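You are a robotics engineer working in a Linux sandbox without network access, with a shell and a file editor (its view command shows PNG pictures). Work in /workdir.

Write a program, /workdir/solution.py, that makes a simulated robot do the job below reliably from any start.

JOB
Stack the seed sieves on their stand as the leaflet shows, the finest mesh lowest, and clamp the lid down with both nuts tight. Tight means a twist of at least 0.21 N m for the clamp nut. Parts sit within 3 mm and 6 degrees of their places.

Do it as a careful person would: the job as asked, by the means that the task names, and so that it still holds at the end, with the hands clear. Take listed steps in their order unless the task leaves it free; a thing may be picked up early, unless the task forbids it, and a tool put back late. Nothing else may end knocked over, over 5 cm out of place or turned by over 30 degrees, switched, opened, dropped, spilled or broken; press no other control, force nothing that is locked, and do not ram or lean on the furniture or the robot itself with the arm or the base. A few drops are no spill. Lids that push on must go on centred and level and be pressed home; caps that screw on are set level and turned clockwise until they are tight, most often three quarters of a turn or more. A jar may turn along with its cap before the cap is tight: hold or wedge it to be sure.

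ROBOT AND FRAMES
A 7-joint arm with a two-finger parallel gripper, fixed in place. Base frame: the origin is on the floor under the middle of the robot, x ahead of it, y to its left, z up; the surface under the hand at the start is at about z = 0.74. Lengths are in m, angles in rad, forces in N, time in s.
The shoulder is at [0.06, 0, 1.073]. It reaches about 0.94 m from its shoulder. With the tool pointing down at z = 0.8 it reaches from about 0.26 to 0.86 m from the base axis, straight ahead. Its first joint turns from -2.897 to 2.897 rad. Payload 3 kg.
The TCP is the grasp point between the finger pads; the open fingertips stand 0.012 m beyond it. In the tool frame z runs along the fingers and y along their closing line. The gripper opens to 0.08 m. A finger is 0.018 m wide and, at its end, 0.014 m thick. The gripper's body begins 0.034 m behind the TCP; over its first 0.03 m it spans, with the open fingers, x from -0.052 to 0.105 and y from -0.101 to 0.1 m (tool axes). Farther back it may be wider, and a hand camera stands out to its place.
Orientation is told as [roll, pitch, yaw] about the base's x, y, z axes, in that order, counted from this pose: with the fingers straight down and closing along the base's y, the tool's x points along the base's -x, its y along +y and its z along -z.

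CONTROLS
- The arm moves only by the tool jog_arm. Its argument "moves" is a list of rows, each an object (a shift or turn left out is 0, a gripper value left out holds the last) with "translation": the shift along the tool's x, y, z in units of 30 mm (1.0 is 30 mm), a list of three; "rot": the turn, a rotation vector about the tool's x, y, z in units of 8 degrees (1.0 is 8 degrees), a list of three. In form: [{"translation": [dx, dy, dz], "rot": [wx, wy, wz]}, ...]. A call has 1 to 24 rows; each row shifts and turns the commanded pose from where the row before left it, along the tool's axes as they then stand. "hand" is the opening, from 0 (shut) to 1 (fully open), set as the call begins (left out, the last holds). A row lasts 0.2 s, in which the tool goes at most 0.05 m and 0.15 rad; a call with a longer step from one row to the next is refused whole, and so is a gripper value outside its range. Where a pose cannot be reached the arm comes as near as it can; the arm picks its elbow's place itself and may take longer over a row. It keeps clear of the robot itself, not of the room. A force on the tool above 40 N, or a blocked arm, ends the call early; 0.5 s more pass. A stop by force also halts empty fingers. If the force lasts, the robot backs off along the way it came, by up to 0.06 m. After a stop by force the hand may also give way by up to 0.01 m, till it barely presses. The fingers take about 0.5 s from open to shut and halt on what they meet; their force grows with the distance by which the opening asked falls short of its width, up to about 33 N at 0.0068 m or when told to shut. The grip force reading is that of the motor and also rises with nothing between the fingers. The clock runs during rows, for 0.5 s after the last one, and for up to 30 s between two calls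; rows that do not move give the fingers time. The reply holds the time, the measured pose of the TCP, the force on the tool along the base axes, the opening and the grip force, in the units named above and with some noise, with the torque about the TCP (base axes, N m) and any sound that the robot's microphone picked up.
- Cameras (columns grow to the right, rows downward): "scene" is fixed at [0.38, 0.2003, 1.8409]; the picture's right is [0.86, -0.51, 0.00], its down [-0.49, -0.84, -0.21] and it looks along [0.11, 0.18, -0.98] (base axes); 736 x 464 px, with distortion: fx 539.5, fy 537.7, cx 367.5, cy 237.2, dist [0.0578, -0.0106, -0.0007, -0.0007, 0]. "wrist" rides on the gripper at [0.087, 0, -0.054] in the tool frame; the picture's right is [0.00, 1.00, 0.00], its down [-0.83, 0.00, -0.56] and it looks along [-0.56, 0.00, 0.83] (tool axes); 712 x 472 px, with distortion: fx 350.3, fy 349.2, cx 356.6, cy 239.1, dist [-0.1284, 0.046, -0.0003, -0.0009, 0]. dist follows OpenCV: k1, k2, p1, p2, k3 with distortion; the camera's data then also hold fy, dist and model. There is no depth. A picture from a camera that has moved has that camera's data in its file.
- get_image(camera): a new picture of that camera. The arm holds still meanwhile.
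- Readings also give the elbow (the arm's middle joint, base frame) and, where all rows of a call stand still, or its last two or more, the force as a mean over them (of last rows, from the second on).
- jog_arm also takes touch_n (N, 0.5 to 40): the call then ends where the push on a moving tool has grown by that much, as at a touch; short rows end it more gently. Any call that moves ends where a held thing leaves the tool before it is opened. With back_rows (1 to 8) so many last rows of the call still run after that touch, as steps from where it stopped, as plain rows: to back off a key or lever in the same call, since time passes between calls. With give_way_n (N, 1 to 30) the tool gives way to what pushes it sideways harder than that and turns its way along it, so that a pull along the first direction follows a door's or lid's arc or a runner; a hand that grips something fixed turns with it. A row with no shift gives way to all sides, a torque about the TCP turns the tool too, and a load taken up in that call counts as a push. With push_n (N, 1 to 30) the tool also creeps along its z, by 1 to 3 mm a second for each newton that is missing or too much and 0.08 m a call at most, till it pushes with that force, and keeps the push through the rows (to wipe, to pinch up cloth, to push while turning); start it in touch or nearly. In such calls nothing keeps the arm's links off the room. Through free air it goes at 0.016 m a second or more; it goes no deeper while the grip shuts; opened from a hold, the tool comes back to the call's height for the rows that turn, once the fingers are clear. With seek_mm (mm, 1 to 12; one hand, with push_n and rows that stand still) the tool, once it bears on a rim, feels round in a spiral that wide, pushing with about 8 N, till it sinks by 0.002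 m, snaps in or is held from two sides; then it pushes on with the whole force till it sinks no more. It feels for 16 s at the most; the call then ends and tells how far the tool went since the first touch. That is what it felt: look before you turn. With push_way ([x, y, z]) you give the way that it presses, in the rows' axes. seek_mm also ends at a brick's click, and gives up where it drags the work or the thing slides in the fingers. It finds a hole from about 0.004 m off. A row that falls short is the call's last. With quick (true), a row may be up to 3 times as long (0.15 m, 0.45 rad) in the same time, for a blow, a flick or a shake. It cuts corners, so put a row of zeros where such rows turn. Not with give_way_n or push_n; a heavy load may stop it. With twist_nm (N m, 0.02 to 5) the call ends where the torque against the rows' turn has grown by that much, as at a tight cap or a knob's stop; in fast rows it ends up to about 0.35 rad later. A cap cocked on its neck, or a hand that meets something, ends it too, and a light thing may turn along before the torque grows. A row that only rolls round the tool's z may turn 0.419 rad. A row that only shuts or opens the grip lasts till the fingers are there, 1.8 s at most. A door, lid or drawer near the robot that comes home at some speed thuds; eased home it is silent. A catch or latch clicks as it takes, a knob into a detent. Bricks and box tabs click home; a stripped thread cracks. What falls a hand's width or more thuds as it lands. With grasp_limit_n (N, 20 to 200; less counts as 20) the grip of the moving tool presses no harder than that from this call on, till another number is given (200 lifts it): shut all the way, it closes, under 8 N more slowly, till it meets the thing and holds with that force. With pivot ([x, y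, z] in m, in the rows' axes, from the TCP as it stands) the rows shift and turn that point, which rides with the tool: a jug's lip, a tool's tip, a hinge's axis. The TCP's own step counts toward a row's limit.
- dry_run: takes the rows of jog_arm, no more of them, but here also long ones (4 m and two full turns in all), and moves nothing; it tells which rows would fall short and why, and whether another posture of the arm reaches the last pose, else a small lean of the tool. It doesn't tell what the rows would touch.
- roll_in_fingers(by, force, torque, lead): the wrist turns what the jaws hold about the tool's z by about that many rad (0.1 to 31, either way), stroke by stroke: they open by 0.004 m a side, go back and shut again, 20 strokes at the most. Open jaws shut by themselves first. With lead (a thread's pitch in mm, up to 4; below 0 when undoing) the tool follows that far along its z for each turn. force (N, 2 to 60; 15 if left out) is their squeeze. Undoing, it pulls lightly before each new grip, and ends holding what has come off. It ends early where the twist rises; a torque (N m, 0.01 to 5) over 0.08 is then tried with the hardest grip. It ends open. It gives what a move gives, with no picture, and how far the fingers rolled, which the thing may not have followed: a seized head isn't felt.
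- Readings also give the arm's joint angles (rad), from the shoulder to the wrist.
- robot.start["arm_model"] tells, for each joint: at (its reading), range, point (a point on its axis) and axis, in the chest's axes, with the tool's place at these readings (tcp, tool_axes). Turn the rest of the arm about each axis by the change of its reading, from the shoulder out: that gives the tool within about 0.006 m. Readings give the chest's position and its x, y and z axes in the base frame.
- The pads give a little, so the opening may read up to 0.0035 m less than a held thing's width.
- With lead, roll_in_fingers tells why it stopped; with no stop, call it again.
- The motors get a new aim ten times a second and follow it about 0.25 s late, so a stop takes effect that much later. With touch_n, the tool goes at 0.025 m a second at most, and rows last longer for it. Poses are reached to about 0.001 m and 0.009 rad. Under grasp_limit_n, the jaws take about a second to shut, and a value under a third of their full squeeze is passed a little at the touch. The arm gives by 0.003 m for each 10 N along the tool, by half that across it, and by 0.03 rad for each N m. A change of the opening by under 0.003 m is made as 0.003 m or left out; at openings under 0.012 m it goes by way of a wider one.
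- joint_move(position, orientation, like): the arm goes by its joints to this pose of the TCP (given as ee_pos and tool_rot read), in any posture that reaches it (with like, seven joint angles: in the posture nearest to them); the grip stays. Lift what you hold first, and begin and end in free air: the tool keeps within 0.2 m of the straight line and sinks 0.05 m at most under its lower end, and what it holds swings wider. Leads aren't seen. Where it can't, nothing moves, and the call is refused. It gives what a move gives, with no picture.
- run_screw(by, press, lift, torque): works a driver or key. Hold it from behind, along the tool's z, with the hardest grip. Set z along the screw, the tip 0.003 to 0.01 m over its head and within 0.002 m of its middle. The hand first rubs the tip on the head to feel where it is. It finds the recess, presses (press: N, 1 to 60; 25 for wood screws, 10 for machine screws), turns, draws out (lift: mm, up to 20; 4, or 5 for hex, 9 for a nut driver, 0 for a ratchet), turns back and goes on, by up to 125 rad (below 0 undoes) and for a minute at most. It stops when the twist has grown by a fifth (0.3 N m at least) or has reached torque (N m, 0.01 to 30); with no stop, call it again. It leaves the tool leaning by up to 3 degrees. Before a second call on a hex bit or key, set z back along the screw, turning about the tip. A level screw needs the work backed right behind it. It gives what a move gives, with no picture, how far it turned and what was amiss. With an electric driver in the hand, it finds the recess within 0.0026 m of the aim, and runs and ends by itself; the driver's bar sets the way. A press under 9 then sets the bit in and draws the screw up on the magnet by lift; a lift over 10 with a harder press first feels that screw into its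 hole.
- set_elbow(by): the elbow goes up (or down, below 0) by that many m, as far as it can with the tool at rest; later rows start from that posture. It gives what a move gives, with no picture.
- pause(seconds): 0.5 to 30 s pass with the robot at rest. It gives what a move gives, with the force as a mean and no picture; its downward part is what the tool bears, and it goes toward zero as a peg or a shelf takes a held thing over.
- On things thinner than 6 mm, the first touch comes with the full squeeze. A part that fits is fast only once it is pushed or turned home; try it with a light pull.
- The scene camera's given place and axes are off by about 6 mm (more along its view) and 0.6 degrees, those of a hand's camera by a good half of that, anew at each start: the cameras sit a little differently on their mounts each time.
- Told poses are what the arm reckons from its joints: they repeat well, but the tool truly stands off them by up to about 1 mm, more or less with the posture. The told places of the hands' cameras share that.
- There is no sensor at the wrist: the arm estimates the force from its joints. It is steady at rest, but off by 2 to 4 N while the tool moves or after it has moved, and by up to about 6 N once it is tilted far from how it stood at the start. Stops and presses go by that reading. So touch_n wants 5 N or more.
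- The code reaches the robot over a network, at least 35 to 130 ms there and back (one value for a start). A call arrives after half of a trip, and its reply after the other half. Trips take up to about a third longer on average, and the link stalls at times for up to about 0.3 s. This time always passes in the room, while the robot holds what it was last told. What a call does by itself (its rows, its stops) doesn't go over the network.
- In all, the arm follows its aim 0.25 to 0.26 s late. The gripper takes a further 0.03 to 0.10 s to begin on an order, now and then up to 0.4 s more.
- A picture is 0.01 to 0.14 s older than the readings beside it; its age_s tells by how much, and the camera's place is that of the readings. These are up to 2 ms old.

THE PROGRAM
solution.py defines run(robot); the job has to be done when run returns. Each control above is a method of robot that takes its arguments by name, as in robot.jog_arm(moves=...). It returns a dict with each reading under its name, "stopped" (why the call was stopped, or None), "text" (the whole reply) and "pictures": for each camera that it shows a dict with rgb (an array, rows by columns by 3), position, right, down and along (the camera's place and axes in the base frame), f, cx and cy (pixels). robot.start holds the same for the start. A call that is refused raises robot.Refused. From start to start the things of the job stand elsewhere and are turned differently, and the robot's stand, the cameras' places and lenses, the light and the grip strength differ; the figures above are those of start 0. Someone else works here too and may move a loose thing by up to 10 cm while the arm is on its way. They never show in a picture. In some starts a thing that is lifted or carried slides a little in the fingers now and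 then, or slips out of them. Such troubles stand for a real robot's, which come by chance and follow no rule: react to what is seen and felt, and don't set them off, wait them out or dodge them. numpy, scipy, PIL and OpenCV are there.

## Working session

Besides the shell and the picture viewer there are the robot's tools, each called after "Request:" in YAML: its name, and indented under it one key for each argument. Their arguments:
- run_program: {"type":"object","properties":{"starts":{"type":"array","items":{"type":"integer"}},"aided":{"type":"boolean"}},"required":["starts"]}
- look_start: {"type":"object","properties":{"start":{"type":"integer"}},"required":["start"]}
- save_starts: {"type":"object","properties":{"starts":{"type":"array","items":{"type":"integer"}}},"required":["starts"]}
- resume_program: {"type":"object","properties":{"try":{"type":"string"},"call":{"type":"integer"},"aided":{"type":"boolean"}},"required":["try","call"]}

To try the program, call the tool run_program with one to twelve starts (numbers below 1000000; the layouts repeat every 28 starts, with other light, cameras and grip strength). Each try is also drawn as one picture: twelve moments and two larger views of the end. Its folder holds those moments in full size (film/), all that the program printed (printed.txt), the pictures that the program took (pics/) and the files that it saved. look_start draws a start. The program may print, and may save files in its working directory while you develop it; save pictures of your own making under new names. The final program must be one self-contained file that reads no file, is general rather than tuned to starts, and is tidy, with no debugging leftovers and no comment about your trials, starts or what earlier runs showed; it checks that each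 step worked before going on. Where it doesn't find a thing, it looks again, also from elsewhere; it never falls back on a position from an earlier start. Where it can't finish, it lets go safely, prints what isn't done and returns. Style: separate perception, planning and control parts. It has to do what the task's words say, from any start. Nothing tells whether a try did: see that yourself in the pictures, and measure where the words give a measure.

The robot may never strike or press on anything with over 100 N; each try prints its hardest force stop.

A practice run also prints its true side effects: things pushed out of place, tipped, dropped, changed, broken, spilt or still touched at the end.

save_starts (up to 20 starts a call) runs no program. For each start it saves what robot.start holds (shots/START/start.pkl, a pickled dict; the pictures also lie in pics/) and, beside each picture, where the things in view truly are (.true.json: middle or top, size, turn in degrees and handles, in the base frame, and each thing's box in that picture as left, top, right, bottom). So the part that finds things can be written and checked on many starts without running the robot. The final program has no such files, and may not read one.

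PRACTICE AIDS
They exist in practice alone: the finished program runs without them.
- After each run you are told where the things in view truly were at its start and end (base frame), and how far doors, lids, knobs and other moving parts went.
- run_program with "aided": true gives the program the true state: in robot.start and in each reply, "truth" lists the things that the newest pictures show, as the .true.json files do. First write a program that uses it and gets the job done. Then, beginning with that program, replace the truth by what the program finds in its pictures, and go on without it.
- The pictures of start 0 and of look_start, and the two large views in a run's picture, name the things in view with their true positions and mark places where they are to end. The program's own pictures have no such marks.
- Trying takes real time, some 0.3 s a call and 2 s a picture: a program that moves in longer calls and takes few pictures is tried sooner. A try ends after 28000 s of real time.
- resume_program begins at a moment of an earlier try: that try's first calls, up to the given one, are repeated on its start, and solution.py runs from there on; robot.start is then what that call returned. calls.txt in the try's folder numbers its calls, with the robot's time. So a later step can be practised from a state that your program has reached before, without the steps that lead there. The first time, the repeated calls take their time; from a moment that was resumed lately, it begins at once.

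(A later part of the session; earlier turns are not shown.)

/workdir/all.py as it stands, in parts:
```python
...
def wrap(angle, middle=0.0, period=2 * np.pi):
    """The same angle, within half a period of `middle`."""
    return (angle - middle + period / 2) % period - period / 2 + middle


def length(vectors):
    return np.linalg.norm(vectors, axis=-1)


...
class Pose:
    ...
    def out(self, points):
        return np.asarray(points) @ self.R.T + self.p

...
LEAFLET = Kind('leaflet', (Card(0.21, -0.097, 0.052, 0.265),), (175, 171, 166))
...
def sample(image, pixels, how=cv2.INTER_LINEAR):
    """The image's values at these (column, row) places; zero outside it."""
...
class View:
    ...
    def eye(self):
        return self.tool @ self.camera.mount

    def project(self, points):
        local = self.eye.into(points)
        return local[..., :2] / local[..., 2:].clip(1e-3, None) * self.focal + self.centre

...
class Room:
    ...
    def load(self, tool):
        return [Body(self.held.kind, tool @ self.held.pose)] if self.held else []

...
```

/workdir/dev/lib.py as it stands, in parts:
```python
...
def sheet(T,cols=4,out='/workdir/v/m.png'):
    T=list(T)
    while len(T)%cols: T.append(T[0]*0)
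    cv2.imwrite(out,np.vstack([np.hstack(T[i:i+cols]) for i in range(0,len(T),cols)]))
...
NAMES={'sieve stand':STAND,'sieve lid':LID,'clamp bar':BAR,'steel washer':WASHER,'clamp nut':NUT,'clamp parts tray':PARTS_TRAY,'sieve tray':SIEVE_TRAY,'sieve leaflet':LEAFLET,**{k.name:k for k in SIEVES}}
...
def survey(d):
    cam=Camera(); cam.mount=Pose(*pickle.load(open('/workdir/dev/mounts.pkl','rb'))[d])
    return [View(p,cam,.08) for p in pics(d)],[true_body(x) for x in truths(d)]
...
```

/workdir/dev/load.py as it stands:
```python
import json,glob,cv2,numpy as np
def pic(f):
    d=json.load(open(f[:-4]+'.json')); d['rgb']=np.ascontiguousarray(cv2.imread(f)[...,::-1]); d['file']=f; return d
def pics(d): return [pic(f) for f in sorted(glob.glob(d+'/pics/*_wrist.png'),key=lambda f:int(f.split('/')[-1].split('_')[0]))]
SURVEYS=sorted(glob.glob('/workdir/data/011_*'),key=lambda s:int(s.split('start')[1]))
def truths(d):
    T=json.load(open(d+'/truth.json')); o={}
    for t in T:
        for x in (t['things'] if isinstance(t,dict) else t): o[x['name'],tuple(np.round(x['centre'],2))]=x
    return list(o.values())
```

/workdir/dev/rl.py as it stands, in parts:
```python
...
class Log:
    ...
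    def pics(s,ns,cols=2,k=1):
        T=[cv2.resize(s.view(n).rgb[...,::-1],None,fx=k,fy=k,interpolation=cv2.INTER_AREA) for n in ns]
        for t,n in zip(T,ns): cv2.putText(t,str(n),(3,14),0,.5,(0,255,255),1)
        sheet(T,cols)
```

```bash
cd /workdir && cat dev/lib.py && cat dev/t9.py && ls runs data dev v && cat runs/014_start8/printed.txt | cut -c1-220
```

```text
import glob,sys,pickle,time
exec(compile(''.join(open(f).read() for f in sorted(glob.glob('/workdir/src/*.py'))),'/workdir/all.py','exec'))
open('/workdir/all.py','w').write(''.join(open(f).read() for f in sorted(glob.glob('/workdir/src/*.py'))))
from load import *
np.set_printoptions(suppress=True,linewidth=200)
def tile(view,bodies,screens=(),size=400,label='',gain=1.,box=None):
    P=[]
    for b in bodies:
        e=visible_edges(b,view,[s for s in screens if s is not b]); P.append(view.project(b.pose.out(e[:,:3])))
    A=np.vstack(P) if box is None else np.array(box,float)
    if len(A)<2: A=np.array([[0,0],[792,520.]])
    lo=A.min(0)-8;hi=A.max(0)+8;k=size/(hi-lo).max(); lo=(lo+hi)/2-size/2/k
    im=cv2.warpAffine(view.image[...,::-1],np.array([[k,0,-lo[0]*k],[0,k,-lo[1]*k]]),(size,size),flags=cv2.INTER_CUBIC)
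    im=(255*(im.clip(0,255)/255)**(1/gain)).astype('u1').copy()
    for p,c in zip(P,[(0,255,0),(0,0,255),(255,255,0),(255,0,255)]*9):
        for u in (p-lo)*k:
            if 0<=u[0]<size-1 and 0<=u[1]<size-1: im[int(u[1]):int(u[1])+2,int(u[0]):int(u[0])+2]=c
    cv2.putText(im,label,(3,12),0,.42,(0,255,255),1); return im
def sheet(T,cols=4,out='/workdir/v/m.png'):
    T=list(T)
    while len(T)%cols: T.append(T[0]*0)
    cv2.imwrite(out,np.vstack([np.hstack(T[i:i+cols]) for i in range(0,len(T),cols)]))
def mm(x): return np.round(np.asarray(x)*1e3,1)
NAMES={'sieve stand':STAND,'sieve lid':LID,'clamp bar':BAR,'steel washer':WASHER,'clamp nut':NUT,'clamp parts tray':PARTS_TRAY,'sieve tray':SIEVE_TRAY,'sieve leaflet':LEAFLET,**{k.name:k for k in SIEVES}}
def true_body(x):
    k=NAMES[x['name']]; b=Body(k,upright([*x['centre'][:2],x['foot_top_z'][0] if not x['tilt'] else x['centre'][2]-k.height/2],np.radians(x['yaw']))); b.tilt=x['tilt']; return b
def survey(d):
    cam=Camera(); cam.mount=Pose(*pickle.load(open('/workdir/dev/mounts.pkl','rb'))[d])
    return [View(p,cam,.08) for p in pics(d)],[true_body(x) for x in truths(d)]
def dims(make,p,cases,free=None,rs=(4,3,2,1.5),dof=(0,1,2)):
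    """cases: list of (pose, views, screens)"""
    free=free or list(p); p=dict(p); n=len(free); k=len(dof)
    x=np.r_[[p[f] for f in free],np.zeros(k*len(cases))]
    x0=x.copy()
    def bodies(x):
        kind=make({**p,**dict(zip(free,x))}); o=[]
        for i,c in enumerate(cases):
            d=np.zeros(6); d[list(dof)]=x[n+k*i:n+k*i+k]; o.append(Body(kind,Pose(c[0].p+d[:3],turn(d[3:])@c[0].R))); o[-1].ci=i
        return o
    EY={}
    def alle(b,v): return np.vstack([np.vstack([s.outline(s.bottom),s.outline(s.top)]+[circle(*h,z) for h in s.holes for z in s.hole_ends]) for s in b.kind.solids])
    global circle,line
    oc,ol=circle,line
    def circle(centre,radius,z):
        a=np.linspace(0,2*np.pi,60,endpoint=False);c,s=np.cos(a),np.sin(a); return np.column_stack([centre[0]+radius*c,centre[1]+radius*s,0*a+z,-s,c,0*a])
    line=lambda a,b,n: ol(a,b,16)
    for r in rs:
        F=[]
        for i,(b,c) in enumerate(zip(bodies(x),cases)):
            for v in c[1]:
                e=alle(b,v); m=v.sees(b.pose.out(e[:,:3]),[b,*v.hand,*c[2]])
                if m.sum()<12: continue
                px,nn=posed_edges(v,e[m],b.pose.p,b.pose.R); F.append((i,v,m,nn,*v.nearest_edges(px,nn,r)))
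        def res(x):
            B=bodies(x); return np.concatenate([((v.project(B[i].pose.out(alle(B[i],v)[m,:3]))-px)*nn).sum(1)*w for i,v,m,nn,px,w in F]+[(x-x0)*300])
        s=least_squares(res,x,loss='cauchy',f_scale=r/4,x_scale=1e-3,max_nfev=15); x=s.x
    circle,line=oc,ol
    print({f:float(round(v*1e3,2)) for f,v in zip(free,x)},'poses',np.round(x[n:].reshape(-1,k)*1e3,2).tolist(),'res',np.median(abs(s.fun)).round(2))
    return bodies(x)
from lib import *
import json
def layout(s):
    o={}
    for f in glob.glob(f'../shots/{s}/pics/*.true.json'):
        t=json.load(open(f))
        for x in (t['things'] if isinstance(t,dict) else t): o[x['name'],tuple(np.round(x['centre'],2))]=x
    B=[true_body(x) for x in o.values() if x['name'] in NAMES]
    sc=Scene(); sc.stand=[b for b in B if b.kind is STAND][0]
    sc.leaflet=([b for b in B if b.kind is LEAFLET]+[Body(LEAFLET,sc.stand.pose@Pose([0,.33,0]))])[0]
    sc.trays=[b for b in B if b.kind in(SIEVE_TRAY,PARTS_TRAY)]; sc.loose=[b for b in B if b.kind in HANDLING]
    for b in sc.loose:
        if b.kind is NUT and b.tilt>5:
            tr=[t for t in sc.trays if t.kind is PARTS_TRAY]
            if not tr: continue
            l=tr[0].pose.into(b.pose.p); i=np.argmax(abs(l[:2])-TRAY_HALF); d=tr[0].pose.R[:,i]*np.sign(l[i])*(1 if abs(l[i])>TRAY_HALF[i]-.003 else -1)
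            c=b.middle; R=turn(np.cross(UP,d)*np.radians(b.tilt)); b.pose=Pose(c-R@UP*.0075,R)
    return sc
if __name__=='__main__':
  for s in range(int(sys.argv[1]),28,2):
    sc=layout(s); out=[]; t0=time.time(); cur=tool_pose(bearing(sc.stand.pose.p),.5,1.06)
    for st in STEPS:
        L=[b for b in sc.loose if b.kind is st.kind]
        if L:
            b=L[0]; how=HANDLING[b.kind]; g=choose_grasp(b,sc)
            if g is None: out.append(f'{b.kind.name} NONE r={distance_out(b.pose.p):.3f}')
            else:
                tool,hp=g; room=Room(sc,how.opening,but=b); z=stance(tool); tg=room.tall_gap(tool); lg=room.low_gap(Body(HAND,tool)); fg=room.low_gap(Body(room.fingers,tool))
                r1=choose_route(cur,tool.shifted(UP*.15),Room(sc,how.opening))
                sc.loose.remove(b); held=Body(b.kind,hp); y=choose_placing(st,held,sc)
                r2=None
                if y is not None:
                    cur=tool_at_place(st.place(sc.stand),held,y).shifted(UP*(how.entry+.012)); r2=choose_route(tool.shifted(UP*.06),cur.shifted(-sc.stand.pose.R[:,1]*.1*(b.kind in SIEVES)),Room(sc,b.kind.grip,held)); cur=cur.shifted(UP*.04)
                if length(z[4:])>.06 or tg<.02 or fg<.002 or y is None or abs(y-how.facing)>.2 or r1 is None or r2 is None:
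                    out.append(f'{b.kind.name[:4]} r{z[1]:.2f} roll{z[3]:.1f} lean{z[4:].round(2)} st{strain(tool):.1f} gaps{mm([tg,lg,fg]).round()} z{mm(hp.inverse().p[2])} place{None if y is None else round(y-how.facing,1)} legs{r1 and len(r1)},{r2 and len(r2)}')
        sc.mount(st.kind,st.x,st.z)
    print(s,f'{time.time()-t0:.0f}s','\n      '.join(out))
data:
004
005
008
011_start1
011_start13
011_start15
011_start17
011_start18
011_start2
011_start20
011_start21
011_start23
011_start24
011_start4
011_start7
012_8.pkl
014_21.pkl
014_8.pkl

dev:
base.py
cal0.py
cal1.pkl
cal1.py
cal2.py
cam.py
dbg.py
e1.py
e2.py
e3.py
e4.py
e5.py
e6.py
e7.py
e8.py
ed.py
g1.py
geo.py
lib.py
load.py
mounts.pkl
o0
o1
pad1.py
rl.py
t1.py
t10.py
t11.py
t2.py
t3.py
t4.py
t5.py
t6.py
t7.py
t8.py
t9.py
x1.py

runs:
003_start0
004_start0
005_start8
006_start8
007_start8
008_start8
009_start8
010_start8
011_start1
011_start13
011_start15
011_start17
011_start18
011_start2
011_start20
011_start21
011_start23
011_start24
011_start4
011_start7
012_start8
013_start8
014_start21
014_start8

v:
a.png
b.png
c.png
m.png
n.png
[0 0s] SURVEY
[1 1s]   f0 find_stand stand m0.48 d[ 5.5 -3.2 -2.5] r[ 0.  0. 37.] ERR [ 1.5 -0.2 -2.5] tilt 0|0
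[12 18s]   f3 find_stand stand m0.54 d[-1.8  2.5 -0.7] r[ 0.  0. 30.] ERR [ 0.2 -0.5 -0.7] tilt 0|0
[12 18s]   f6 find_surroundings leaflet m0.79 d[ 2.1 -0.3  0. ] r[0. 0. 5.] ERR [ 1.4 -0.8 -0.5] tilt 0|0
[12 18s]   f7 find_surroundings sieve tray m0.50 d[-4.8  2.1  0. ] r[  0.   0. -13.] ERR [ 0.3 -0.7  0.5] tilt 0|0
[12 18s]   f8 find_surroundings parts tray m0.45 d[0.4 1.7 0. ] r[  0.   0. -42.] ERR [0.2 0.  0.5] tilt 0|0
[12 18s]   find_parts lid 0.68 [723. -36. 744.]; red  0.60 [565. 488. 742.]; oran 0.61 [651. 613. 743.]; yell 0.64 [565. 374. 745.]; gree 0.58 [673. 510. 743.]; blue 0.63 [544. 592. 743.]; catc 0.46 [693. 406. 744.]; cla
[12 18s] FETCH catch pan
[12 18s]   grasp (array([ 0.618,  0.746,  0.768,  0.127,  0.003, -0.015]), 'z', 24.0)
[15 44s]   f9 track_part catch pan m0.61 d[ 0.9  2.8 -0.4] r[-8. 11. -0.] ERR [ 0.2 -0.1 -1.9] tilt 0|0
[15 44s]   grasp (array([ 0.621,  0.749,  0.767,  0.127,  0.003, -0.002]), 'z', 24.0)
[17 46s]   f10 track_part catch pan m0.60 d[-0.3 -0.1  0.8] r[-2.  1. -0.] ERR [-0.1 -0.1 -1.2] tilt 0|0
[17 46s]   grasp (array([0.621, 0.749, 0.768, 0.127, 0.001, 0.001]), 'z', 24.0)
[21 52s]   feel: before [-0.4 -0.   0.3] end-goal [-0.8 -0.2 -0.2] [ 3. -2. -2.] j3 -0.026 False
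[22 54s] jog_arm [668.4 435.3 768.1] w 3.7 F [-1.3, 0.8, 3.2] 
[24 56s]   f11 in_hand catch pan m0.52 d[-0.9 -0.9  0.6] r[13. -8.  0.] ERR [ 1.7  0.1 -1.2] tilt 1|0
[24 56s] INSTALL the catch pan
[29 69s]   f12 in_hand catch pan m0.52 d[-0.1  0.1 -0.1] r[-6. -5.  0.] ERR [ 0.5  1.5 -1.2] tilt 0|1
[29 69s]   f13 refit_stand stand m0.54 d[-0.4  0.6  0.6] r[ 3. -1. -7.] ERR [-0.3 -0.2 -0.1] tilt 0|0
[33 78s]   f14 in_hand catch pan m0.56 d[0.1 0.1 0.3] r[-12.   5.   0.] ERR [ 0.7  0.9 -2.3] tilt 1|1
[33 78s]   f15 refit_stand stand m0.47 d[ 0.6 -0.1 -0. ] r[ 2. -4.  7.] ERR [-0.  -0.2 -0.1] tilt 0|0
[35 82s]   feel: before [0.2 0.2 0.4] end-goal [0.2 0.9 3.4] [-1. -1.  2.] j3 0.017 True
[38 85s]   f16 in_place catch pan m0.59 d[-0.7 -0.6 -0.3] r[-7.  2. -0.] ERR [-0.4  0.4 -0.5] tilt 0|0
[38 85s] FETCH blue sieve
[38 85s]   grasp (array([ 0.876,  0.728,  0.766,  1.755,  0.029, -0.018]), 'z', 24.0)
[44 96s]   f17 track_part blue sieve m0.63 d[-1.   0.1  1.7] r[-29. -17.  -0.] ERR [-0.6 -0.4 -0.5] tilt 0|0
[44 96s]   grasp (array([ 0.878,  0.727,  0.768,  1.754, -0.003, -0.007]), 'z', 24.0)
[46 98s]   f18 track_part blue sieve m0.61 d[ 0.2 -0.3  0.3] r[-6.  5.  0.] ERR [-0.4 -0.6 -0.3] tilt 0|0
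[46 98s]   grasp (array([ 0.878,  0.727,  0.769,  1.754, -0.002,  0.001]), 'z', 24.0)
[50 104s]   feel: before [-0.3  0.2  0.8] end-goal [-0.6  0.1  0.1] [ 5. -3.  0.] j3 0.019 False
[51 106s] jog_arm [524.5 559.7 770.2] w 3.7 F [-1.1, 0.8, 4.4] 
[53 108s]   f19 in_hand blue sieve m0.63 d[-0.7  0.2  0. ] r[ 7. -0.  0.] ERR [ 0.4 -0.  -0.3] tilt 0|0
[53 108s] INSTALL the blue sieve
[58 117s]   f20 in_hand blue sieve m0.62 d[-0.1  0.1  0.3] r[-4.  2. -0.] ERR [ 0.   0.2 -0.2] tilt 0|1
[58 117s]   f21 refit_stand stand m0.50 d[-0.7 -0.2  1. ] r[ 4. -3. -2.] ERR [-0.6 -0.8  0.9] tilt 0|0
[62 123s]   f22 in_hand blue sieve m0.57 d[-0.1  0.   0.1] r[-0. -1.  0.] ERR [ 0.6  0.  -0.8] tilt 0|0
[62 123s]   f23 refit_stand stand m0.46 d[ 0.8  0.4 -0.5] r[ 3. -5.  3.] ERR [-0.3 -0.4  0.4] tilt 0|0
[64 126s]   feel: before [ 0.5 -0.4  0.1] end-goal [ 0.7 -0.2  3.3] [-3. -2. -1.] j3 0.031 True
[67 130s]   f24 in_place blue sieve m0.60 d[-0.3 -0.6 -0.5] r[1. 5. 0.] ERR [-0.2  0.1 -0.2] tilt 0|0
[67 130s] FETCH green sieve
[67 130s]   grasp (array([ 0.685,  0.761,  0.766,  1.754,  0.003, -0.016]), 'z', 24.0)
[74 139s]   f25 track_part green sieve m0.54 d[-1.1  1.8 -1.7] r[-37.  10.   0.] ERR [-0.2 -0.2 -3.7] tilt 1|0
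[74 139s]   grasp (array([ 0.689,  0.762,  0.766,  1.753, -0.019,  0.016]), 'z', 24.0)
[76 141s]   f26 track_part green sieve m0.45 d[ 0.1 -0.4  1. ] r[-9. -4. -0.] ERR [-0.2 -0.4 -2.7] tilt 2|0
[76 141s]   grasp (array([ 0.688,  0.762,  0.767,  1.753, -0.029,  0.019]), 'z', 24.0)
[80 147s]   feel: before [-0.1 -0.2  0.2] end-goal [-0.3 -0.1  0.2] [ 4.  2. -3.] j3 0.033 False
[81 149s] jog_arm [648.4 484.  768.3] w 3.7 F [-2.9, -1.3, 4.5] 
[83 151s]   f27 in_hand green sieve m0.52 d[-0.9 -0.7 -1.1] r[ 11. -39.  -0.] ERR [-0.1  1.3 -1.9] tilt 1|2
[83 151s] INSTALL the green sieve
[87 160s]   f28 in_hand green sieve m0.62 d[ 1.4  1.1 -1. ] r[-22.  26.  -0.] ERR [ 0.6 -0.4 -0.6] tilt 2|2
[87 160s]   f29 refit_stand stand m0.49 d[-0.1  0.  -0.4] r[ 2.  0. -1.] ERR [-0.  -0.5  0. ] tilt 0|0
[92 166s]   f30 in_hand green sieve m0.51 d[-0.1 -0.1 -0.2] r[ 3. -4.  0.] ERR [-0.1 -0.3  0.2] tilt 0|1
[92 166s]   f31 refit_stand stand m0.52 d[ 0.3  0.3 -0.3] r[ 2. -3. -1.] ERR [-0.1 -0.3 -0.3] tilt 0|0
[94 169s]   feel: before [ 0.1 -0.1  0.5] end-goal [ 0.6 -0.5  4.3] [ 1. -3.  1.] j3 0.01 True
[97 173s]   f32 in_place green sieve m0.55 d[ 0.6 -0.4 -0.2] r[1. 3. 0.] ERR [ 0.6  0.3 -0.5] tilt 0|0
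[97 173s] FETCH yellow sieve
[97 173s]   grasp (array([ 0.684,  0.606,  0.769,  0.652, -0.011,  0.006]), 'z', 24.0)
[104 182s]   f33 track_part yellow sieve m0.67 d[-0.4  0.5 -0.4] r[3. 5. 0.] ERR [-0.2 -0.5 -0.3] tilt 1|0
[104 182s]   grasp (array([ 0.685,  0.606,  0.769,  0.652, -0.005,  0.008]), 'z', 24.0)
[106 184s]   f34 track_part yellow sieve m0.64 d[-0.2  0.1  0.2] r[-1.  4. -0.] ERR [-0.3 -0.3 -0.1] tilt 1|0
[106 184s]   grasp (array([ 0.685,  0.606,  0.769,  0.652, -0.004,  0.012]), 'z', 24.0)
[110 190s]   feel: before [-0.2 -0.   0.1] end-goal [-0.6 -0.2 -0.5] [ 4. -5. -4.] j3 0.03 False
[111 192s] jog_arm [529.5 383.1 769.6] w 3.4 F [-1.5, 0.4, 2.8] 
[113 194s]   f35 in_hand yellow sieve m0.64 d[0.2 0.7 0. ] r[-14.   0.  -0.] ERR [-0.2 -0.3 -0.6] tilt 1|1
[113 194s] INSTALL the yellow sieve
[118 204s]   f36 in_hand yellow sieve m0.67 d[ 0.3 -0.   0.4] r[-3. 23. -0.] ERR [ 0.6 -0.2 -0.3] tilt 1|1
[118 204s]   f37 refit_stand stand m0.51 d[ 0.1  0.2 -0. ] r[ 1. -0.  2.] ERR [ 0.1 -0.1 -0.3] tilt 0|0
[122 209s]   f38 in_hand yellow sieve m0.53 d[ 0.   0.1 -0. ] r[ 1.  1. -0.] ERR [ 0.3 -0.1 -0.9] tilt 0|1
[122 209s]   f39 refit_stand stand m0.50 d[ 0.2  0.1 -0.2] r[ 2. -2. -0.] ERR [ 0.1 -0.2 -0.5] tilt 0|0
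[124 213s]   feel: before [-0.2 -0.2  0.2] end-goal [ 0.7 -0.1  4.1] [-5. -3. -3.] j3 -0.002 True
[127 216s]   f40 in_place yellow sieve m0.51 d[ 0.7 -0.6 -0.1] r[-21.  -1.   0.] ERR [-0.2 -0.5 -0.7] tilt 1|0
[127 216s] FETCH orange sieve
[127 216s]   grasp (array([ 0.818,  0.817,  0.767,  1.205, -0.04 , -0.174]), 'z', 24.0)
[134 228s]   f41 track_part orange sieve m0.62 d[-0.9  1.1  1.4] r[-34.   6.   0.] ERR [ 0.4  0.1 -0.4] tilt 0|0
[134 228s]   grasp (array([ 0.805,  0.815,  0.769,  1.571, -0.003, -0.155]), 'z', 24.0)
[137 230s]   f42 track_part orange sieve m0.61 d[ 0.2 -0.2  0.3] r[-6. -4.  0.] ERR [ 0.5 -0.  -0.1] tilt 1|0
[137 230s]   grasp (array([ 0.805,  0.815,  0.769,  1.571, -0.01 , -0.154]), 'z', 24.0)
[142 238s]   feel: before [-0.2  0.1 -0.2] end-goal [-0.1  0.1  0.1] [-0.  3. -2.] j3 0.042 False
[143 239s] jog_arm [625.1 587.8 769.1] w 3.1 F [-1.9, 0.0, 2.8] 
[145 241s]   f43 in_hand orange sieve m0.64 d[-0.3  0.4  1.1] r[ 0. -5. -0.] ERR [ 0.1  0.1 -0.1] tilt 9|9
[145 241s] INSTALL the orange sieve
[152 253s]   f44 in_hand orange sieve m0.63 d[0.  0.1 0.1] r[-7. -0. -0.] ERR [ 0.1 -0.2 -0.8] tilt 0|1
[152 253s]   f45 refit_stand stand m0.53 d[ 0.4 -0.  -0.2] r[-1. -1.  1.] ERR [ 0.4 -0.1 -0.7] tilt 0|0
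[158 260s]   f46 in_hand orange sieve m0.54 d[ 0.1 -0.  -0.2] r[ 6. -0. -0.] ERR [ 0.4 -0.1 -0.7] tilt 0|1
[158 260s]   f47 refit_stand stand m0.52 d[ 0.  -0.2  0.4] r[ 0. -2. -2.] ERR [ 0.2 -0.3 -0.3] tilt 0|0
[160 263s]   feel: before [ 0.2  0.3 -0. ] end-goal [0.3 0.1 4.1] [ 3. -6.  3.] j3 0.012 True
[163 267s]   f48 in_place orange sieve m0.52 d[ 0.1  0.  -0.1] r[-9.  4.  0.] ERR [ 0.3 -0.2 -0.4] tilt 1|0
[163 267s] FETCH red sieve
[163 267s]   grasp (array([ 0.759,  0.667,  0.766,  1.755,  0.012, -0.016]), 'z', 24.0)
[170 275s]   f49 track_part red sieve m0.56 d[-0.8  0.   2.3] r[-31. -12.   0.] ERR [ 0.3 -0.3 -0.4] tilt 1|0
[170 275s]   grasp (array([ 0.76 ,  0.666,  0.769,  1.754, -0.019, -0.003]), 'z', 24.0)
[172 277s]   f50 track_part red sieve m0.54 d[-0.1 -0.2  0. ] r[-7. 10.  0.] ERR [ 0.4 -0.4 -0.4] tilt 1|0
[172 277s]   grasp (array([ 0.76 ,  0.666,  0.769,  1.754, -0.017,  0.009]), 'z', 24.0)
[176 283s]   feel: before [ 0.  -0.3  0.1] end-goal [0.3 0.3 0.2] [-2.  1. -4.] j3 0.024 False
[177 285s] jog_arm [543.4 459.4 770.2] w 4.1 F [-0.6, 1.0, 3.2] 
[179 287s]   f51 in_hand red sieve m0.63 d[ 0.   0.4 -0.3] r[ -8. -10.   0.] ERR [ 0.3  0.3 -0.5] tilt 1|2
[179 287s] INSTALL the red sieve
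[184 296s]   f52 in_hand red sieve m0.64 d[0.  0.1 0.1] r[-3.  1.  0.] ERR [ 0.5 -0.4  0.3] tilt 0|1
[184 296s]   f53 refit_stand stand m0.56 d[ 0.4 -0.  -0.2] r[-2. -2.  2.] ERR [ 0.4 -0.1 -0.5] tilt 0|0
[188 299s]   f54 in_hand red sieve m0.54 d[-0.   0.1  0. ] r[-0. -1. -0.] ERR [ 0.2 -0.1 -0.4] tilt 0|0
[188 299s]   f55 refit_stand stand m0.52 d[-0.  -0.4  0.2] r[-0. -2. -2.] ERR [ 0.1 -0.4 -0.3] tilt 0|0
[190 303s]   feel: before [ 0.4  0.  -0.1] end-goal [0.6 0.2 4.3] [-2. -1.  1.] j3 0.0 True
[193 306s]   f56 in_place red sieve m0.56 d[ 0.3  0.3 -0.1] r[-6.  4.  0.] ERR [ 0.4  0.  -0.4] tilt 0|0
[193 306s] FETCH lid
[193 306s]   grasp (array([-0.054,  0.664,  0.77 ,  0.873,  0.016, -0.001]), 'z', 26.0)
[199 314s]   f57 track_part lid m0.77 d[-0.4  0.3  0.5] r[-13.  -0.   0.] ERR [ 0.3 -0.2 -0.5] tilt 0|0
[199 314s]   grasp (array([-0.053,  0.663,  0.77 ,  0.873,  0.003, -0.001]), 'z', 26.0)
[201 315s]   f58 track_part lid m0.75 d[-0.2  0.2  0.1] r[ 0.  0. -0.] ERR [ 0.1 -0.1 -0.4] tilt 0|0
[201 315s]   grasp (array([-0.053,  0.663,  0.77 ,  0.873,  0.003, -0.001]), 'z', 26.0)
[205 322s]   feel: before [ 0.5 -0.3  0.7] end-goal [ 0.2 -0.2  0.4] [-4. -4. -3.] j3 0.003 False
[206 323s] jog_arm [722.3 -35.3 770.8] w 21.1 F [-1.0, 0.2, 2.7] 
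[208 325s]   f59 in_hand lid m0.49 d[ 0.7 -0.  -1.1] r[ 1. 43. -0.] ERR [-0.1 -0.2  0. ] tilt 2|0
[208 325s] INSTALL the lid
[214 335s]   f60 in_hand lid m0.52 d[-0.1  0.2 -0.1] r[-10. -51.   0.] ERR [-0.4 -1.1 -0.1] tilt 3|2
[214 335s]   f61 refit_stand stand m0.49 d[0.1 0.  0.1] r[-2. -0.  0.] ERR [ 0.  -0.2 -0.2] tilt 0|0
[216 336s]   f62 in_hand lid m0.56 d[ 0.1 -0.  -0.1] r[1. 2. 0.] ERR [-0.1 -0.4  0.4] tilt 0|0
[216 336s]   f63 refit_stand stand m0.50 d[-0.  -0.2 -0.2] r[-1. -0. -0.] ERR [-0.  -0.2 -0.3] tilt 0|0
[218 340s]   feel: before [-0.1 -0.2 -0.3] end-goal [0.1 0.1 4.5] [ 2. -2. -1.] j3 0.019 True
[221 343s]   f64 in_place lid m0.65 d[0.6 0.  0.4] r[ 0. -3. -0.] ERR [ 0.4 -1.1  0.2] tilt 0|0
[221 343s] FETCH clamp bar
[221 343s]   grasp (array([-0.195,  0.605,  0.762,  1.942,  0.   ,  0.   ]), 'z', 10.0)
[227 350s]   f65 track_part clamp bar m0.51 d[-0.2  0.6  0.5] r[ 0.  0. -1.] ERR [-0.6 -0.5 -0.5] tilt 0|0
[227 350s]   grasp (array([-0.194,  0.605,  0.763,  1.941,  0.   ,  0.   ]), 'z', 10.0)
[229 352s]   f66 track_part clamp bar m0.52 d[0.1 0.  0.4] r[ 0.  0. -0.] ERR [-0.5 -0.4 -0.1] tilt 0|0
[229 352s]   grasp (array([-0.194,  0.605,  0.763,  1.941,  0.   ,  0.   ]), 'z', 10.0)
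[233 358s]   feel: before [-0.6  0.2 -0.7] end-goal [ 0.   0.2 -0.6] [-0.  2.  0.] j3 -0.01 False
[234 360s] jog_arm [ 653.7 -116.2  763.1] w 23.5 F [-0.9, 1.0, 2.7] 
[236 362s]   f67 in_hand clamp bar m0.62 d[-0.1  0.  -0.2] r[-0. -2.  1.] ERR [ 0.5 -0.3 -0. ] tilt 0|0
[236 362s] INSTALL the clamp bar
[240 370s]   f68 in_hand clamp bar m0.66 d[0.  0.  3.1] r[-5.  1.  3.] ERR [ 0.5 -0.1  0.5] tilt 0|0
[240 370s]   f69 refit_stand stand m0.54 d[ 0.3 -0.5 -0.3] r[-1. -1. -1.] ERR [ 0.2 -0.6 -0.6] tilt 0|0
[242 372s]   f70 in_hand clamp bar m0.69 d[-0. -0.  0.] r[ 2. -0.  0.] ERR [0.  0.1 0.5] tilt 0|0
[244 377s]   feel: before [-0.  -0.5  0. ] end-goal [ 0.5 -0.1  5.3] [ 2.  2. -2.] j3 0.253 True
[247 380s]   f71 in_place clamp bar m0.60 d[0.1 0.9 1.3] r[ -4. -38.  -0.] ERR [-0.   1.4  0.7] tilt 2|0
[247 380s] FETCH washer
[247 380s]   grasp (array([-0.246,  0.706,  0.762,  0.349,  0.   ,  0.   ]), 'z', 10.0)
[254 391s]   f72 track_part washer m0.79 d[0.6 0.9 0.4] r[0. 0. 0.] ERR [-0.  -0.3 -0.6] tilt 0|0
[254 391s]   grasp (array([-0.245,  0.706,  0.762,  0.175,  0.   ,  0.   ]), 'z', 10.0)
[256 392s]   f73 track_part washer m0.76 d[-0.1  0.   0.2] r[0. 0. 0.] ERR [-0.1 -0.2 -0.4] tilt 0|0
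[256 392s]   grasp (array([-0.245,  0.706,  0.76 ,  0.175,  0.   ,  0.   ]), 'z', 7.0)
[260 399s]   feel: before [ 0.1 -0.4 -0.3] end-goal [ 0.1 -0.5 -0.2] [ 2. -2. -2.] j3 -0.031 False
[261 400s] jog_arm [ 745.  -171.7  759.4] w 20.1 F [-1.1, 1.2, 2.1] 
[263 402s]   f74 in_hand washer m0.50 d[ 0.2 -0.1 -0.9] r[3. 5. 0.] ERR [ 0.5 -0.3  0. ] tilt 0|0
[263 402s] INSTALL the left washer
[268 412s]   f75 in_hand washer m0.48 d[-0.9  0.   0.6] r[ -2. -12.   0.] ERR [ 1.2  0.  -0.1] tilt 1|0
[268 412s]   f76 refit_stand stand m0.52 d[0.7 0.8 0. ] r[ 2. -2.  1.] ERR [ 0.5  0.1 -0.6] tilt 0|0
[270 416s]   f77 in_hand washer m0.42 d[ 0.1  0.  -0.1] r[ 4. -4. -0.] ERR [ 1.3  0.4 -0. ] tilt 0|0
[270 416s]   f78 refit_stand stand m0.52 d[ 0.1  0.2 -0. ] r[ 1. -0. -0.] ERR [ 0.3 -0.1 -0.5] tilt 0|0
[272 420s]   feel: before [-0.3 -0.4  0.8] end-goal [0.3 0.1 4.7] [ 1.  2. -2.] j3 0.065 True
[275 423s]   f79 in_place washer m0.51 d[-0.1  0.1  1.1] r[  0. -10.  -0.] ERR [ 0.6 -0.1  0.6] tilt 1|0
[275 423s] FETCH washer
[275 423s]   grasp (array([-0.167,  0.683,  0.762,  0.175,  0.   ,  0.   ]), 'z', 10.0)
[280 430s]   f80 track_part washer m0.80 d[0.4 1.1 0.5] r[0. 0. 0.] ERR [ 0.2 -0.2 -0.4] tilt 0|0
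[280 430s]   grasp (array([-0.165,  0.683,  0.76 , -0.   ,  0.   ,  0.   ]), 'z', 7.0)
[282 432s]   f81 track_part washer m0.76 d[ 0.1  0.1 -0.2] r[0. 0. 0.] ERR [ 0.3 -0.1 -0.6] tilt 0|0
[282 432s]   grasp (array([-0.165,  0.684,  0.759, -0.   ,  0.   ,  0.   ]), 'z', 7.0)
[286 438s]   feel: before [ 0.  -0.5  0.1] end-goal [ 0.  -0.6 -0. ] [ 2. -0. -1.] j3 -0.028 False
[287 440s] jog_arm [ 734.3 -112.6  759.4] w 19.7 F [-1.7, -0.2, 2.1] 
[289 442s]   f82 in_hand washer m0.46 d[ 0.3 -0.  -1.2] r[2. 4. 0.] ERR [-0.3 -0.   0.2] tilt 0|0
[289 442s] INSTALL the right washer
[292 447s]   f83 in_hand washer m0.51 d[-0.6  0.   0.5] r[-4. -8. -0.] ERR [ 0.3  0.2 -0.3] tilt 1|0
[292 447s]   f84 refit_stand stand m0.52 d[0.5 0.3 0.1] r[ 1. -2.  2.] ERR [ 0.5  0.  -0.4] tilt 0|0
[294 450s]   f85 in_hand washer m0.54 d[-0.1  0.   0.1] r[ 6. -2. -0.] ERR [ 0.8  0.5 -0.2] tilt 0|0
[294 450s]   f86 refit_stand stand m0.52 d[ 0.1 -0.  -0. ] r[ 0. -0. -0.] ERR [ 0.4 -0.1 -0.4] tilt 0|0
[296 454s]   feel: before [ 0.   0.5 -0.3] end-goal [-0.1  0.7  4.4] [-1. -4. -1.] j3 0.009 True
[299 458s]   f87 in_place washer m0.50 d[-0.2 -0.5  1.3] r[ 6. -1.  0.] ERR [-0.2 -0.6  0.9] tilt 0|0
[299 458s] FETCH nut
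[299 458s]   grasp (array([ 0.134,  0.71 ,  0.765, -1.05 ,  0.157,  0.114]), 'z', 21.0)
[304 466s]   f88 track_part nut m0.56 d[-0.6 -0.2  0.7] r[-22.   1.   0.] ERR [-0.1 -0.6 -0.1] tilt 2|0
[304 466s]   grasp (array([ 0.134,  0.709,  0.765, -1.052,  0.135,  0.117]), 'z', 21.0)
[306 468s]   f89 track_part nut m0.57 d[0.1 0.4 0.7] r[ 17. -13.   0.] ERR [-0.  -0.3  0.6] tilt 1|0
[306 468s]   grasp (array([ 0.134,  0.709,  0.763, -1.223,  0.164,  0.071]), 'z', 18.0)
[310 475s]   feel: before [-0.2 -0.5  0.1] end-goal [-0.2 -0.5 -0.1] [1. 1. 1.] j3 -0.019 False
[311 476s] jog_arm [762.8  94.5 763. ] w 27.2 F [-1.0, 0.4, 1.5] 
[313 478s]   f90 in_hand nut m0.53 d[-0.8  0.2  0.5] r[-24.  47.  -0.] ERR [ 1.  -1.8 -0.6] tilt 2|1
[313 478s] INSTALL the left nut
[318 489s]   f91 in_hand nut m0.56 d[-1.1 -0.2  0.5] r[ 15. -46.   0.] ERR [ 2.6  0.1 -1.3] tilt 3|2
[318 489s]   f92 refit_stand stand m0.43 d[-0.5  0.2 -0.5] r[2. 1. 3.] ERR [ 0.  -0.1 -1. ] tilt 0|0
[320 490s]   f93 in_hand nut m0.52 d[ 0.4  0.  -0. ] r[ 8.  8. -0.] ERR [ 2.   0.7 -1.2] tilt 1|1
[320 490s]   f94 refit_stand stand m0.50 d[-0.3  0.3 -0.1] r[ 0.  1. -1.] ERR [ 0.   0.  -0.9] tilt 0|0
[322 494s]   feel: before [-0.3 -0.1 -0.4] end-goal [ 0.   0.1 10.4] [-0. -2.  3.] j3 0.028 True
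[324 497s]   feel: before [0.2 0.2 0.2] end-goal [0.6 0.4 4.6] [-0. -2.  3.] j3 0.028 True
[327 500s]   f95 in_place nut m0.53 d[-0.1 -0.1  2.2] r[ 9.  2. -0.] ERR [ 0.3 -0.3  0.8] tilt 1|0
[327 500s] TIGHTEN the left nut
[330 563s] roll_in_fingers [575.7 267.4 956.6] w 42.5 F [-0.7, 0.1, 1.0] fingers rolled: 17.279 | strokes: 7
[334 630s] roll_in_fingers [575.6 268.3 952.6] w 42.5 F [-1.0, 1.5, 0.4] fingers rolled: 17.279 | strokes: 7
[338 663s] roll_in_fingers [575.1 268.8 953.9] w 42.8 F [-1.7, 0.8, 1.4] fingers rolled: 3.648 | strokes: 4 | stopped: the twist at the wrist rose to the torque asked for
[339 664s] FETCH nut
[339 664s]   grasp (array([-0.096,  0.803,  0.757,  0.174,  0.029, -0.072]), 'z', 18.0)
[346 674s]   f96 track_part nut m0.60 d[-0.6  0.3  1.8] r[-37. -21.   0.] ERR [-0.7 -0.1  0.9] tilt 1|0
[346 674s]   grasp (array([-0.095,  0.802,  0.758,  0.35 ,  0.011, -0.092]), 'z', 18.0)
[348 675s]   f97 track_part nut m0.61 d[-0.   0.3 -0. ] r[24.  0.  0.] ERR [-0.7 -0.   0.9] tilt 0|0
[348 675s]   grasp (array([-0.095,  0.802,  0.755,  0.174,  0.018, -0.094]), 'z', 15.0)
[352 682s]   feel: before [ 0.3 -0.3 -0.3] end-goal [ 0.4  0.  -0. ] [ 1. -0. -0.] j3 0.003 False
[353 684s] jog_arm [858.7 -76.  755.3] w 26.5 F [-1.3, 0.3, 1.4] 
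[355 685s]   f98 in_hand nut m0.70 d[-4.   0.   2.4] r[  2. -25.   0.] ERR [ 3.3  0.3 -1.2] tilt 1|0
[355 685s] INSTALL the right nut
[356 687s] jog_arm [827.6 -20.7 842.1] w 0.0 F [-1.4, -0.3, 1.4] stopped in row 4: the held thing left the tool; the commanded pose is now the measured one
[356 687s] TROUBLE the arm was stopped on its way (stopped in row 4: the held thing left the tool; the commanded pose is now the measured one)
Traceback (most recent call last):
  File "solution.py", line 1412, in run
    try: globals().get('experiment', _run)(_Spy(robot))
         ~~~~~~~~~~~~~~~~~~~~~~~~~~~~~~~~~^^^^^^^^^^^^^
  File "solution.py", line 1337, in run
    Job(robot).run()
    ~~~~~~~~~~~~~~^^
  File "solution.py", line 1326, in run
    self.install(step)
    ~~~~~~~~~~~~^^^^^^
  File "solution.py", line 1392, in g
    try: r = f(s, *a, **k)
             ~^^^^^^^^^^^^
  File "solution.py", line 1284, in install
    arm.travel(over(hover).shifted(offset), self.room())
    ~~~~~~~~~~^^^^^^^^^^^^^^^^^^^^^^^^^^^^^^^^^^^^^^^^^^
  File "solution.py", line 1143, in travel
    raise Trouble(f'the arm was stopped on its way ({self.stopped})')
<run_path>.Trouble: the arm was stopped on its way (stopped in row 4: the held thing left the tool; the commanded pose is now the measured one)

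[356 687s] END cpu 53 pics 74
```

View /workdir/start0/pics/000_scene.png

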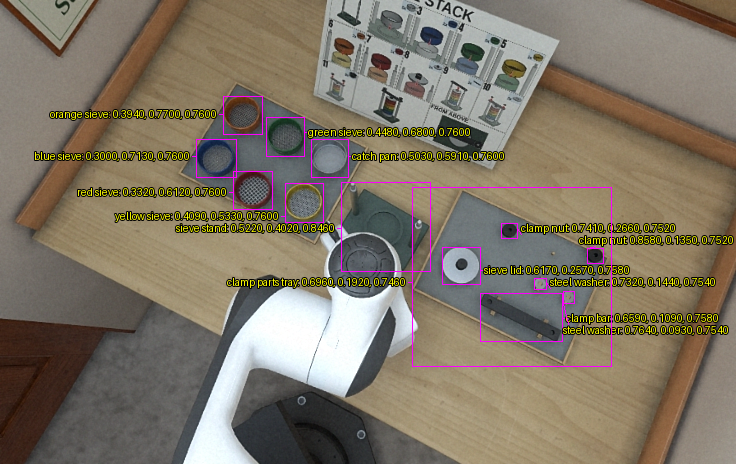

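```bash
cd /workdir/dev && df -h /workdir | tail -1 && du -sh ../runs ../data && cat > t12.py <<'E'
from lib import *
from rl import *
T=[]
for d in sorted(glob.glob('/workdir/data/011_start*'))[:9]:
    V,B=survey(d.split('/')[-1]) if 0 else (None,None)
import pickle
M=pickle.load(open('mounts.pkl','rb')); print(list(M))
for d in list(M)[:9]:
    V,B=survey(d); L=[b for b in B if b.kind is LEAFLET]
    if not L: continue
    L=L[0]; c=LEAFLET.solids[0]
    g=np.stack(np.meshgrid(np.linspace(0,1,520),np.linspace(1,0,360),[0]),-1)[:,:,0]
    P=L.pose.out(c.corner+g@c.axes)
    v=max(V,key=lambda v: sample(v.inside,v.project(P)).mean()/length(v.eye.p-L.pose.p))
    T.append(sample(v.image,v.project(P),cv2.INTER_CUBIC).clip(0,255).astype('u1')[...,::-1].copy())
sheet(T,3)
E
python3 t12.py
```

```text
/dev/vda        252G  2.2G   80G   3% /
390M	../runs
155M	../data
['/workdir/data/011_start1', '/workdir/data/011_start2', '/workdir/data/011_start4', '/workdir/data/011_start7', '/workdir/data/011_start13', '/workdir/data/011_start15', '/workdir/data/011_start17', '/workdir/data/011_start18', '/workdir/data/011_start20', '/workdir/data/011_start21', '/workdir/data/011_start23', '/workdir/data/011_start24']
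```

View /workdir/v/m.png

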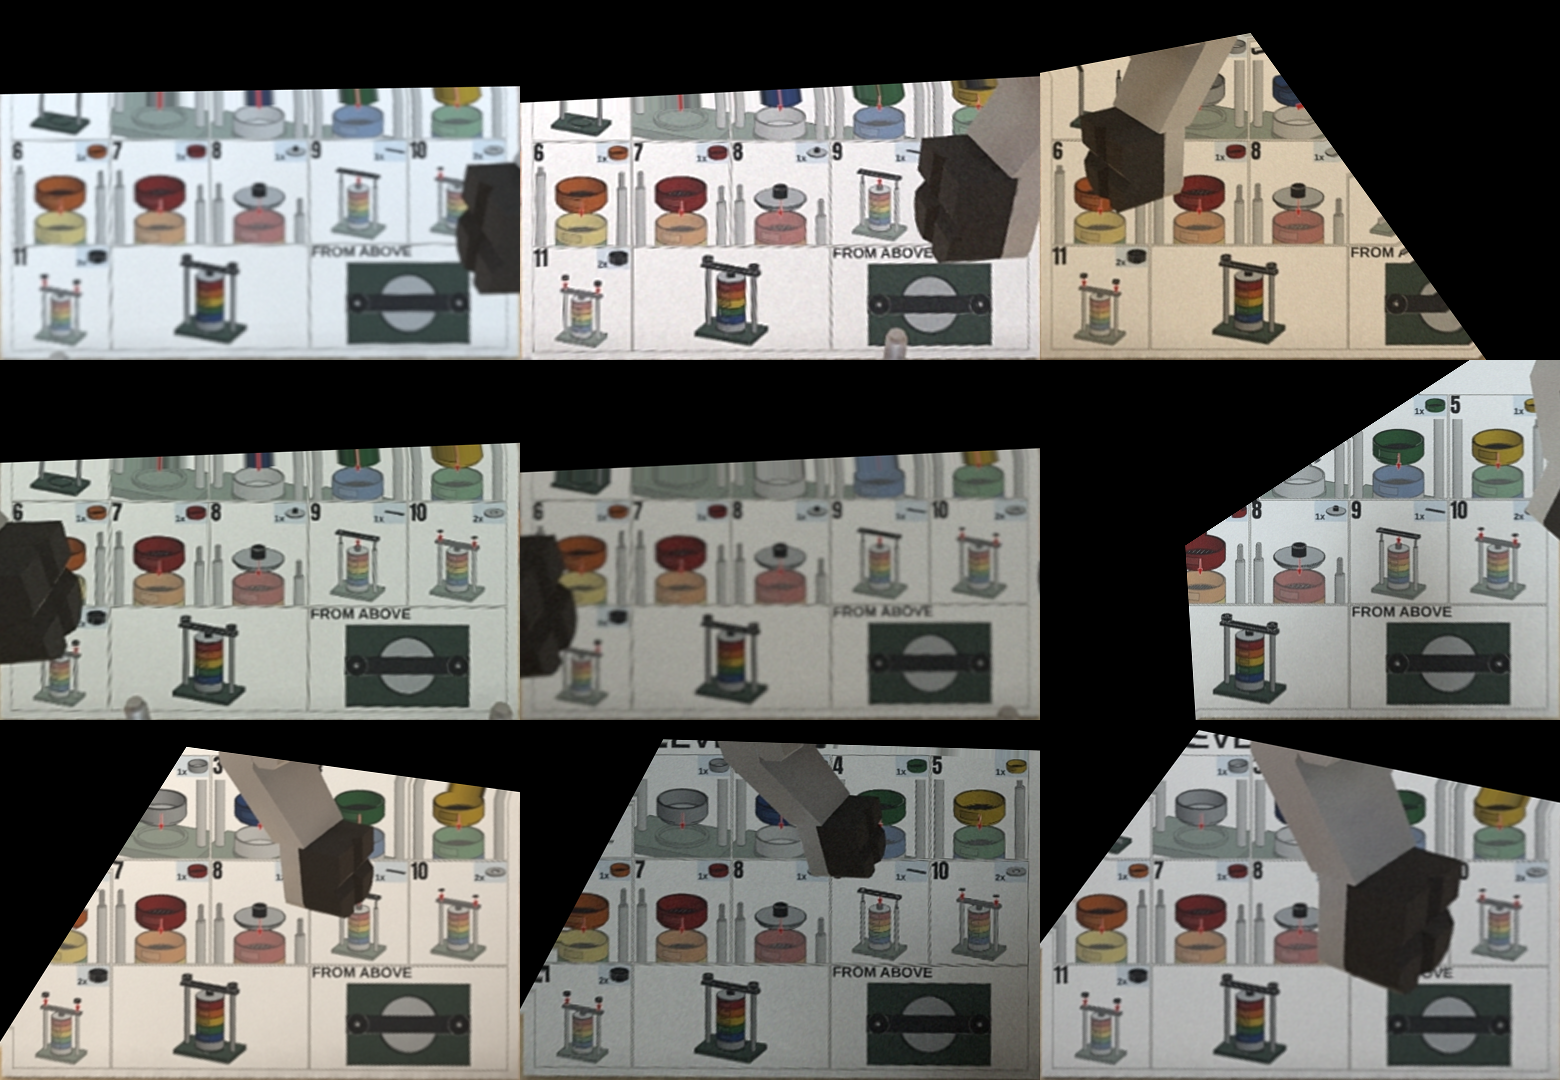

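```bash
cd /workdir/dev && cat > t13.py <<'E'
from lib import *
from rl import *
import json
for s in range(0,28,3):
    o={}
    for f in glob.glob(f'../shots/{s}/pics/*.true.json'):
        t=json.load(open(f))
        for x in (t['things'] if isinstance(t,dict) else t): o[x['name']]=x
    y=o['sieve stand']['yaw']
    print(s,y,{k[:9]:round(wrap(v['yaw']-y,0,360)) for k,v in o.items() if k in NAMES})
print(o['blue sieve']); print(o['sieve stand']); print(t.keys() if isinstance(t,dict) else '')
L=Log('014_8'); print(list(L.d['views']))
L.pics([184,240,214,88],2)
E
python3 t13.py
```

```text
0 -62.0 {'sieve sta': 0, 'catch pan': 3, 'blue siev': 3, 'green sie': 3, 'yellow si': 3, 'orange si': 3, 'red sieve': -18, 'sieve lid': -168, 'clamp bar': 4, 'steel was': 4, 'clamp nut': 56, 'clamp par': 4}
3 -63.0 {'sieve sta': 0, 'catch pan': 5, 'blue siev': 51, 'green sie': 5, 'yellow si': 172, 'orange si': 5, 'red sieve': 5, 'sieve lid': 132, 'clamp bar': 5, 'steel was': 5, 'clamp nut': 171}
6 -92.0 {'sieve sta': 0, 'catch pan': -1, 'blue siev': -1, 'green sie': -1, 'yellow si': 145, 'orange si': -1, 'red sieve': -6, 'sieve lid': -14, 'clamp bar': 0, 'steel was': 0, 'clamp nut': -17, 'sieve tra': -1, 'sieve lea': 7}
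9 -40.0 {'sieve sta': 0, 'catch pan': -10, 'blue siev': -10, 'green sie': -10, 'yellow si': -10, 'orange si': -10, 'red sieve': 159, 'sieve lid': -5, 'clamp bar': -5, 'steel was': -5, 'clamp nut': 132}
12 -84.0 {'sieve sta': 0, 'catch pan': -5, 'blue siev': -5, 'green sie': -5, 'yellow si': -5, 'orange si': -5, 'red sieve': -5, 'sieve lid': 23, 'clamp bar': -5, 'steel was': -5, 'clamp nut': -11, 'sieve tra': -5}
15 -102.0 {'sieve sta': 0, 'catch pan': 10, 'blue siev': 10, 'green sie': 0, 'yellow si': 10, 'orange si': 10, 'red sieve': -55, 'sieve lid': 113, 'clamp bar': 7, 'steel was': 7, 'clamp nut': 33, 'sieve tra': 10}
18 -83.0 {'sieve sta': 0, 'catch pan': -1, 'blue siev': -125, 'green sie': -1, 'yellow si': -1, 'orange si': 161, 'red sieve': -1, 'sieve lid': -34, 'clamp bar': -1, 'steel was': -1, 'clamp nut': -16, 'sieve tra': -1}
21 -49.0 {'sieve sta': 0, 'catch pan': 91, 'blue siev': -6, 'green sie': -6, 'yellow si': -6, 'orange si': -6, 'red sieve': 18, 'sieve lid': 84, 'clamp bar': -8, 'steel was': -8, 'clamp nut': -143}
24 -103.0 {'sieve sta': 0, 'catch pan': 14, 'blue siev': 14, 'green sie': -167, 'yellow si': 14, 'orange si': 14, 'red sieve': 14, 'sieve lid': -79, 'clamp bar': 14, 'steel was': 14, 'clamp nut': 101, 'sieve tra': 14}
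27 -77.0 {'sieve sta': 0, 'catch pan': -79, 'blue siev': -7, 'green sie': -7, 'yellow si': 75, 'orange si': -7, 'red sieve': -7, 'sieve lid': -52, 'clamp bar': -9, 'steel was': -9, 'clamp nut': 46}
{'name': 'blue sieve', 'centre': [0.515, 0.45, 0.76], 'size': [0.077, 0.077, 0.03], 'yaw': -84.0, 'tilt': 0, 'foot_top_z': [0.745, 0.775], 'box': [175, 241, 220, 283]}
{'name': 'sieve stand', 'centre': [0.566, 0.075, 0.846], 'size': [0.16, 0.11, 0.213], 'yaw': -77.0, 'tilt': 0, 'foot_top_z': [0.74, 0.953], 'box': [352, 191, 448, 269]}
dict_keys(['time_s', 'things'])
[0, 4, 6, 9, 12, 15, 17, 24, 29, 33, 38, 44, 46, 53, 58, 62, 67, 74, 76, 83, 87, 92, 97, 104, 106, 113, 118, 122, 127, 134, 137, 145, 152, 158, 163, 170, 172, 179, 184, 188, 193, 199, 201, 208, 214, 216, 221, 227, 229, 236, 240, 242, 247, 254, 256, 263, 268, 270, 275, 280, 282, 289, 292, 294, 299, 304, 306, 313, 318, 320, 327, 346, 348, 355]Traceback (most recent call last):
  File "/workdir/dev/t13.py", line 13, in <module>
    L.pics([184,240,214,88],2)
    ~~~~~~^^^^^^^^^^^^^^^^^^^^
  File "/workdir/dev/rl.py", line 27, in pics
    T=[cv2.resize(s.view(n).rgb[...,::-1],None,fx=k,fy=k,interpolation=cv2.INTER_AREA) for n in ns]
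                  ~~~~~~^^^
  File "/workdir/dev/rl.py", line 11, in view
    v=s.d['views'][n]; p=dict(v['pic']); p['rgb']=cv2.imdecode(np.frombuffer(p['png'],np.uint8),1); s.c[n]=View(p,s.cam,v['opening']); s.c[n].rgb=p['rgb']; s.c[n].truth=v['truth']; s.c[n].n=n
      ~~~~~~~~~~~~^^^
KeyError: 88
```

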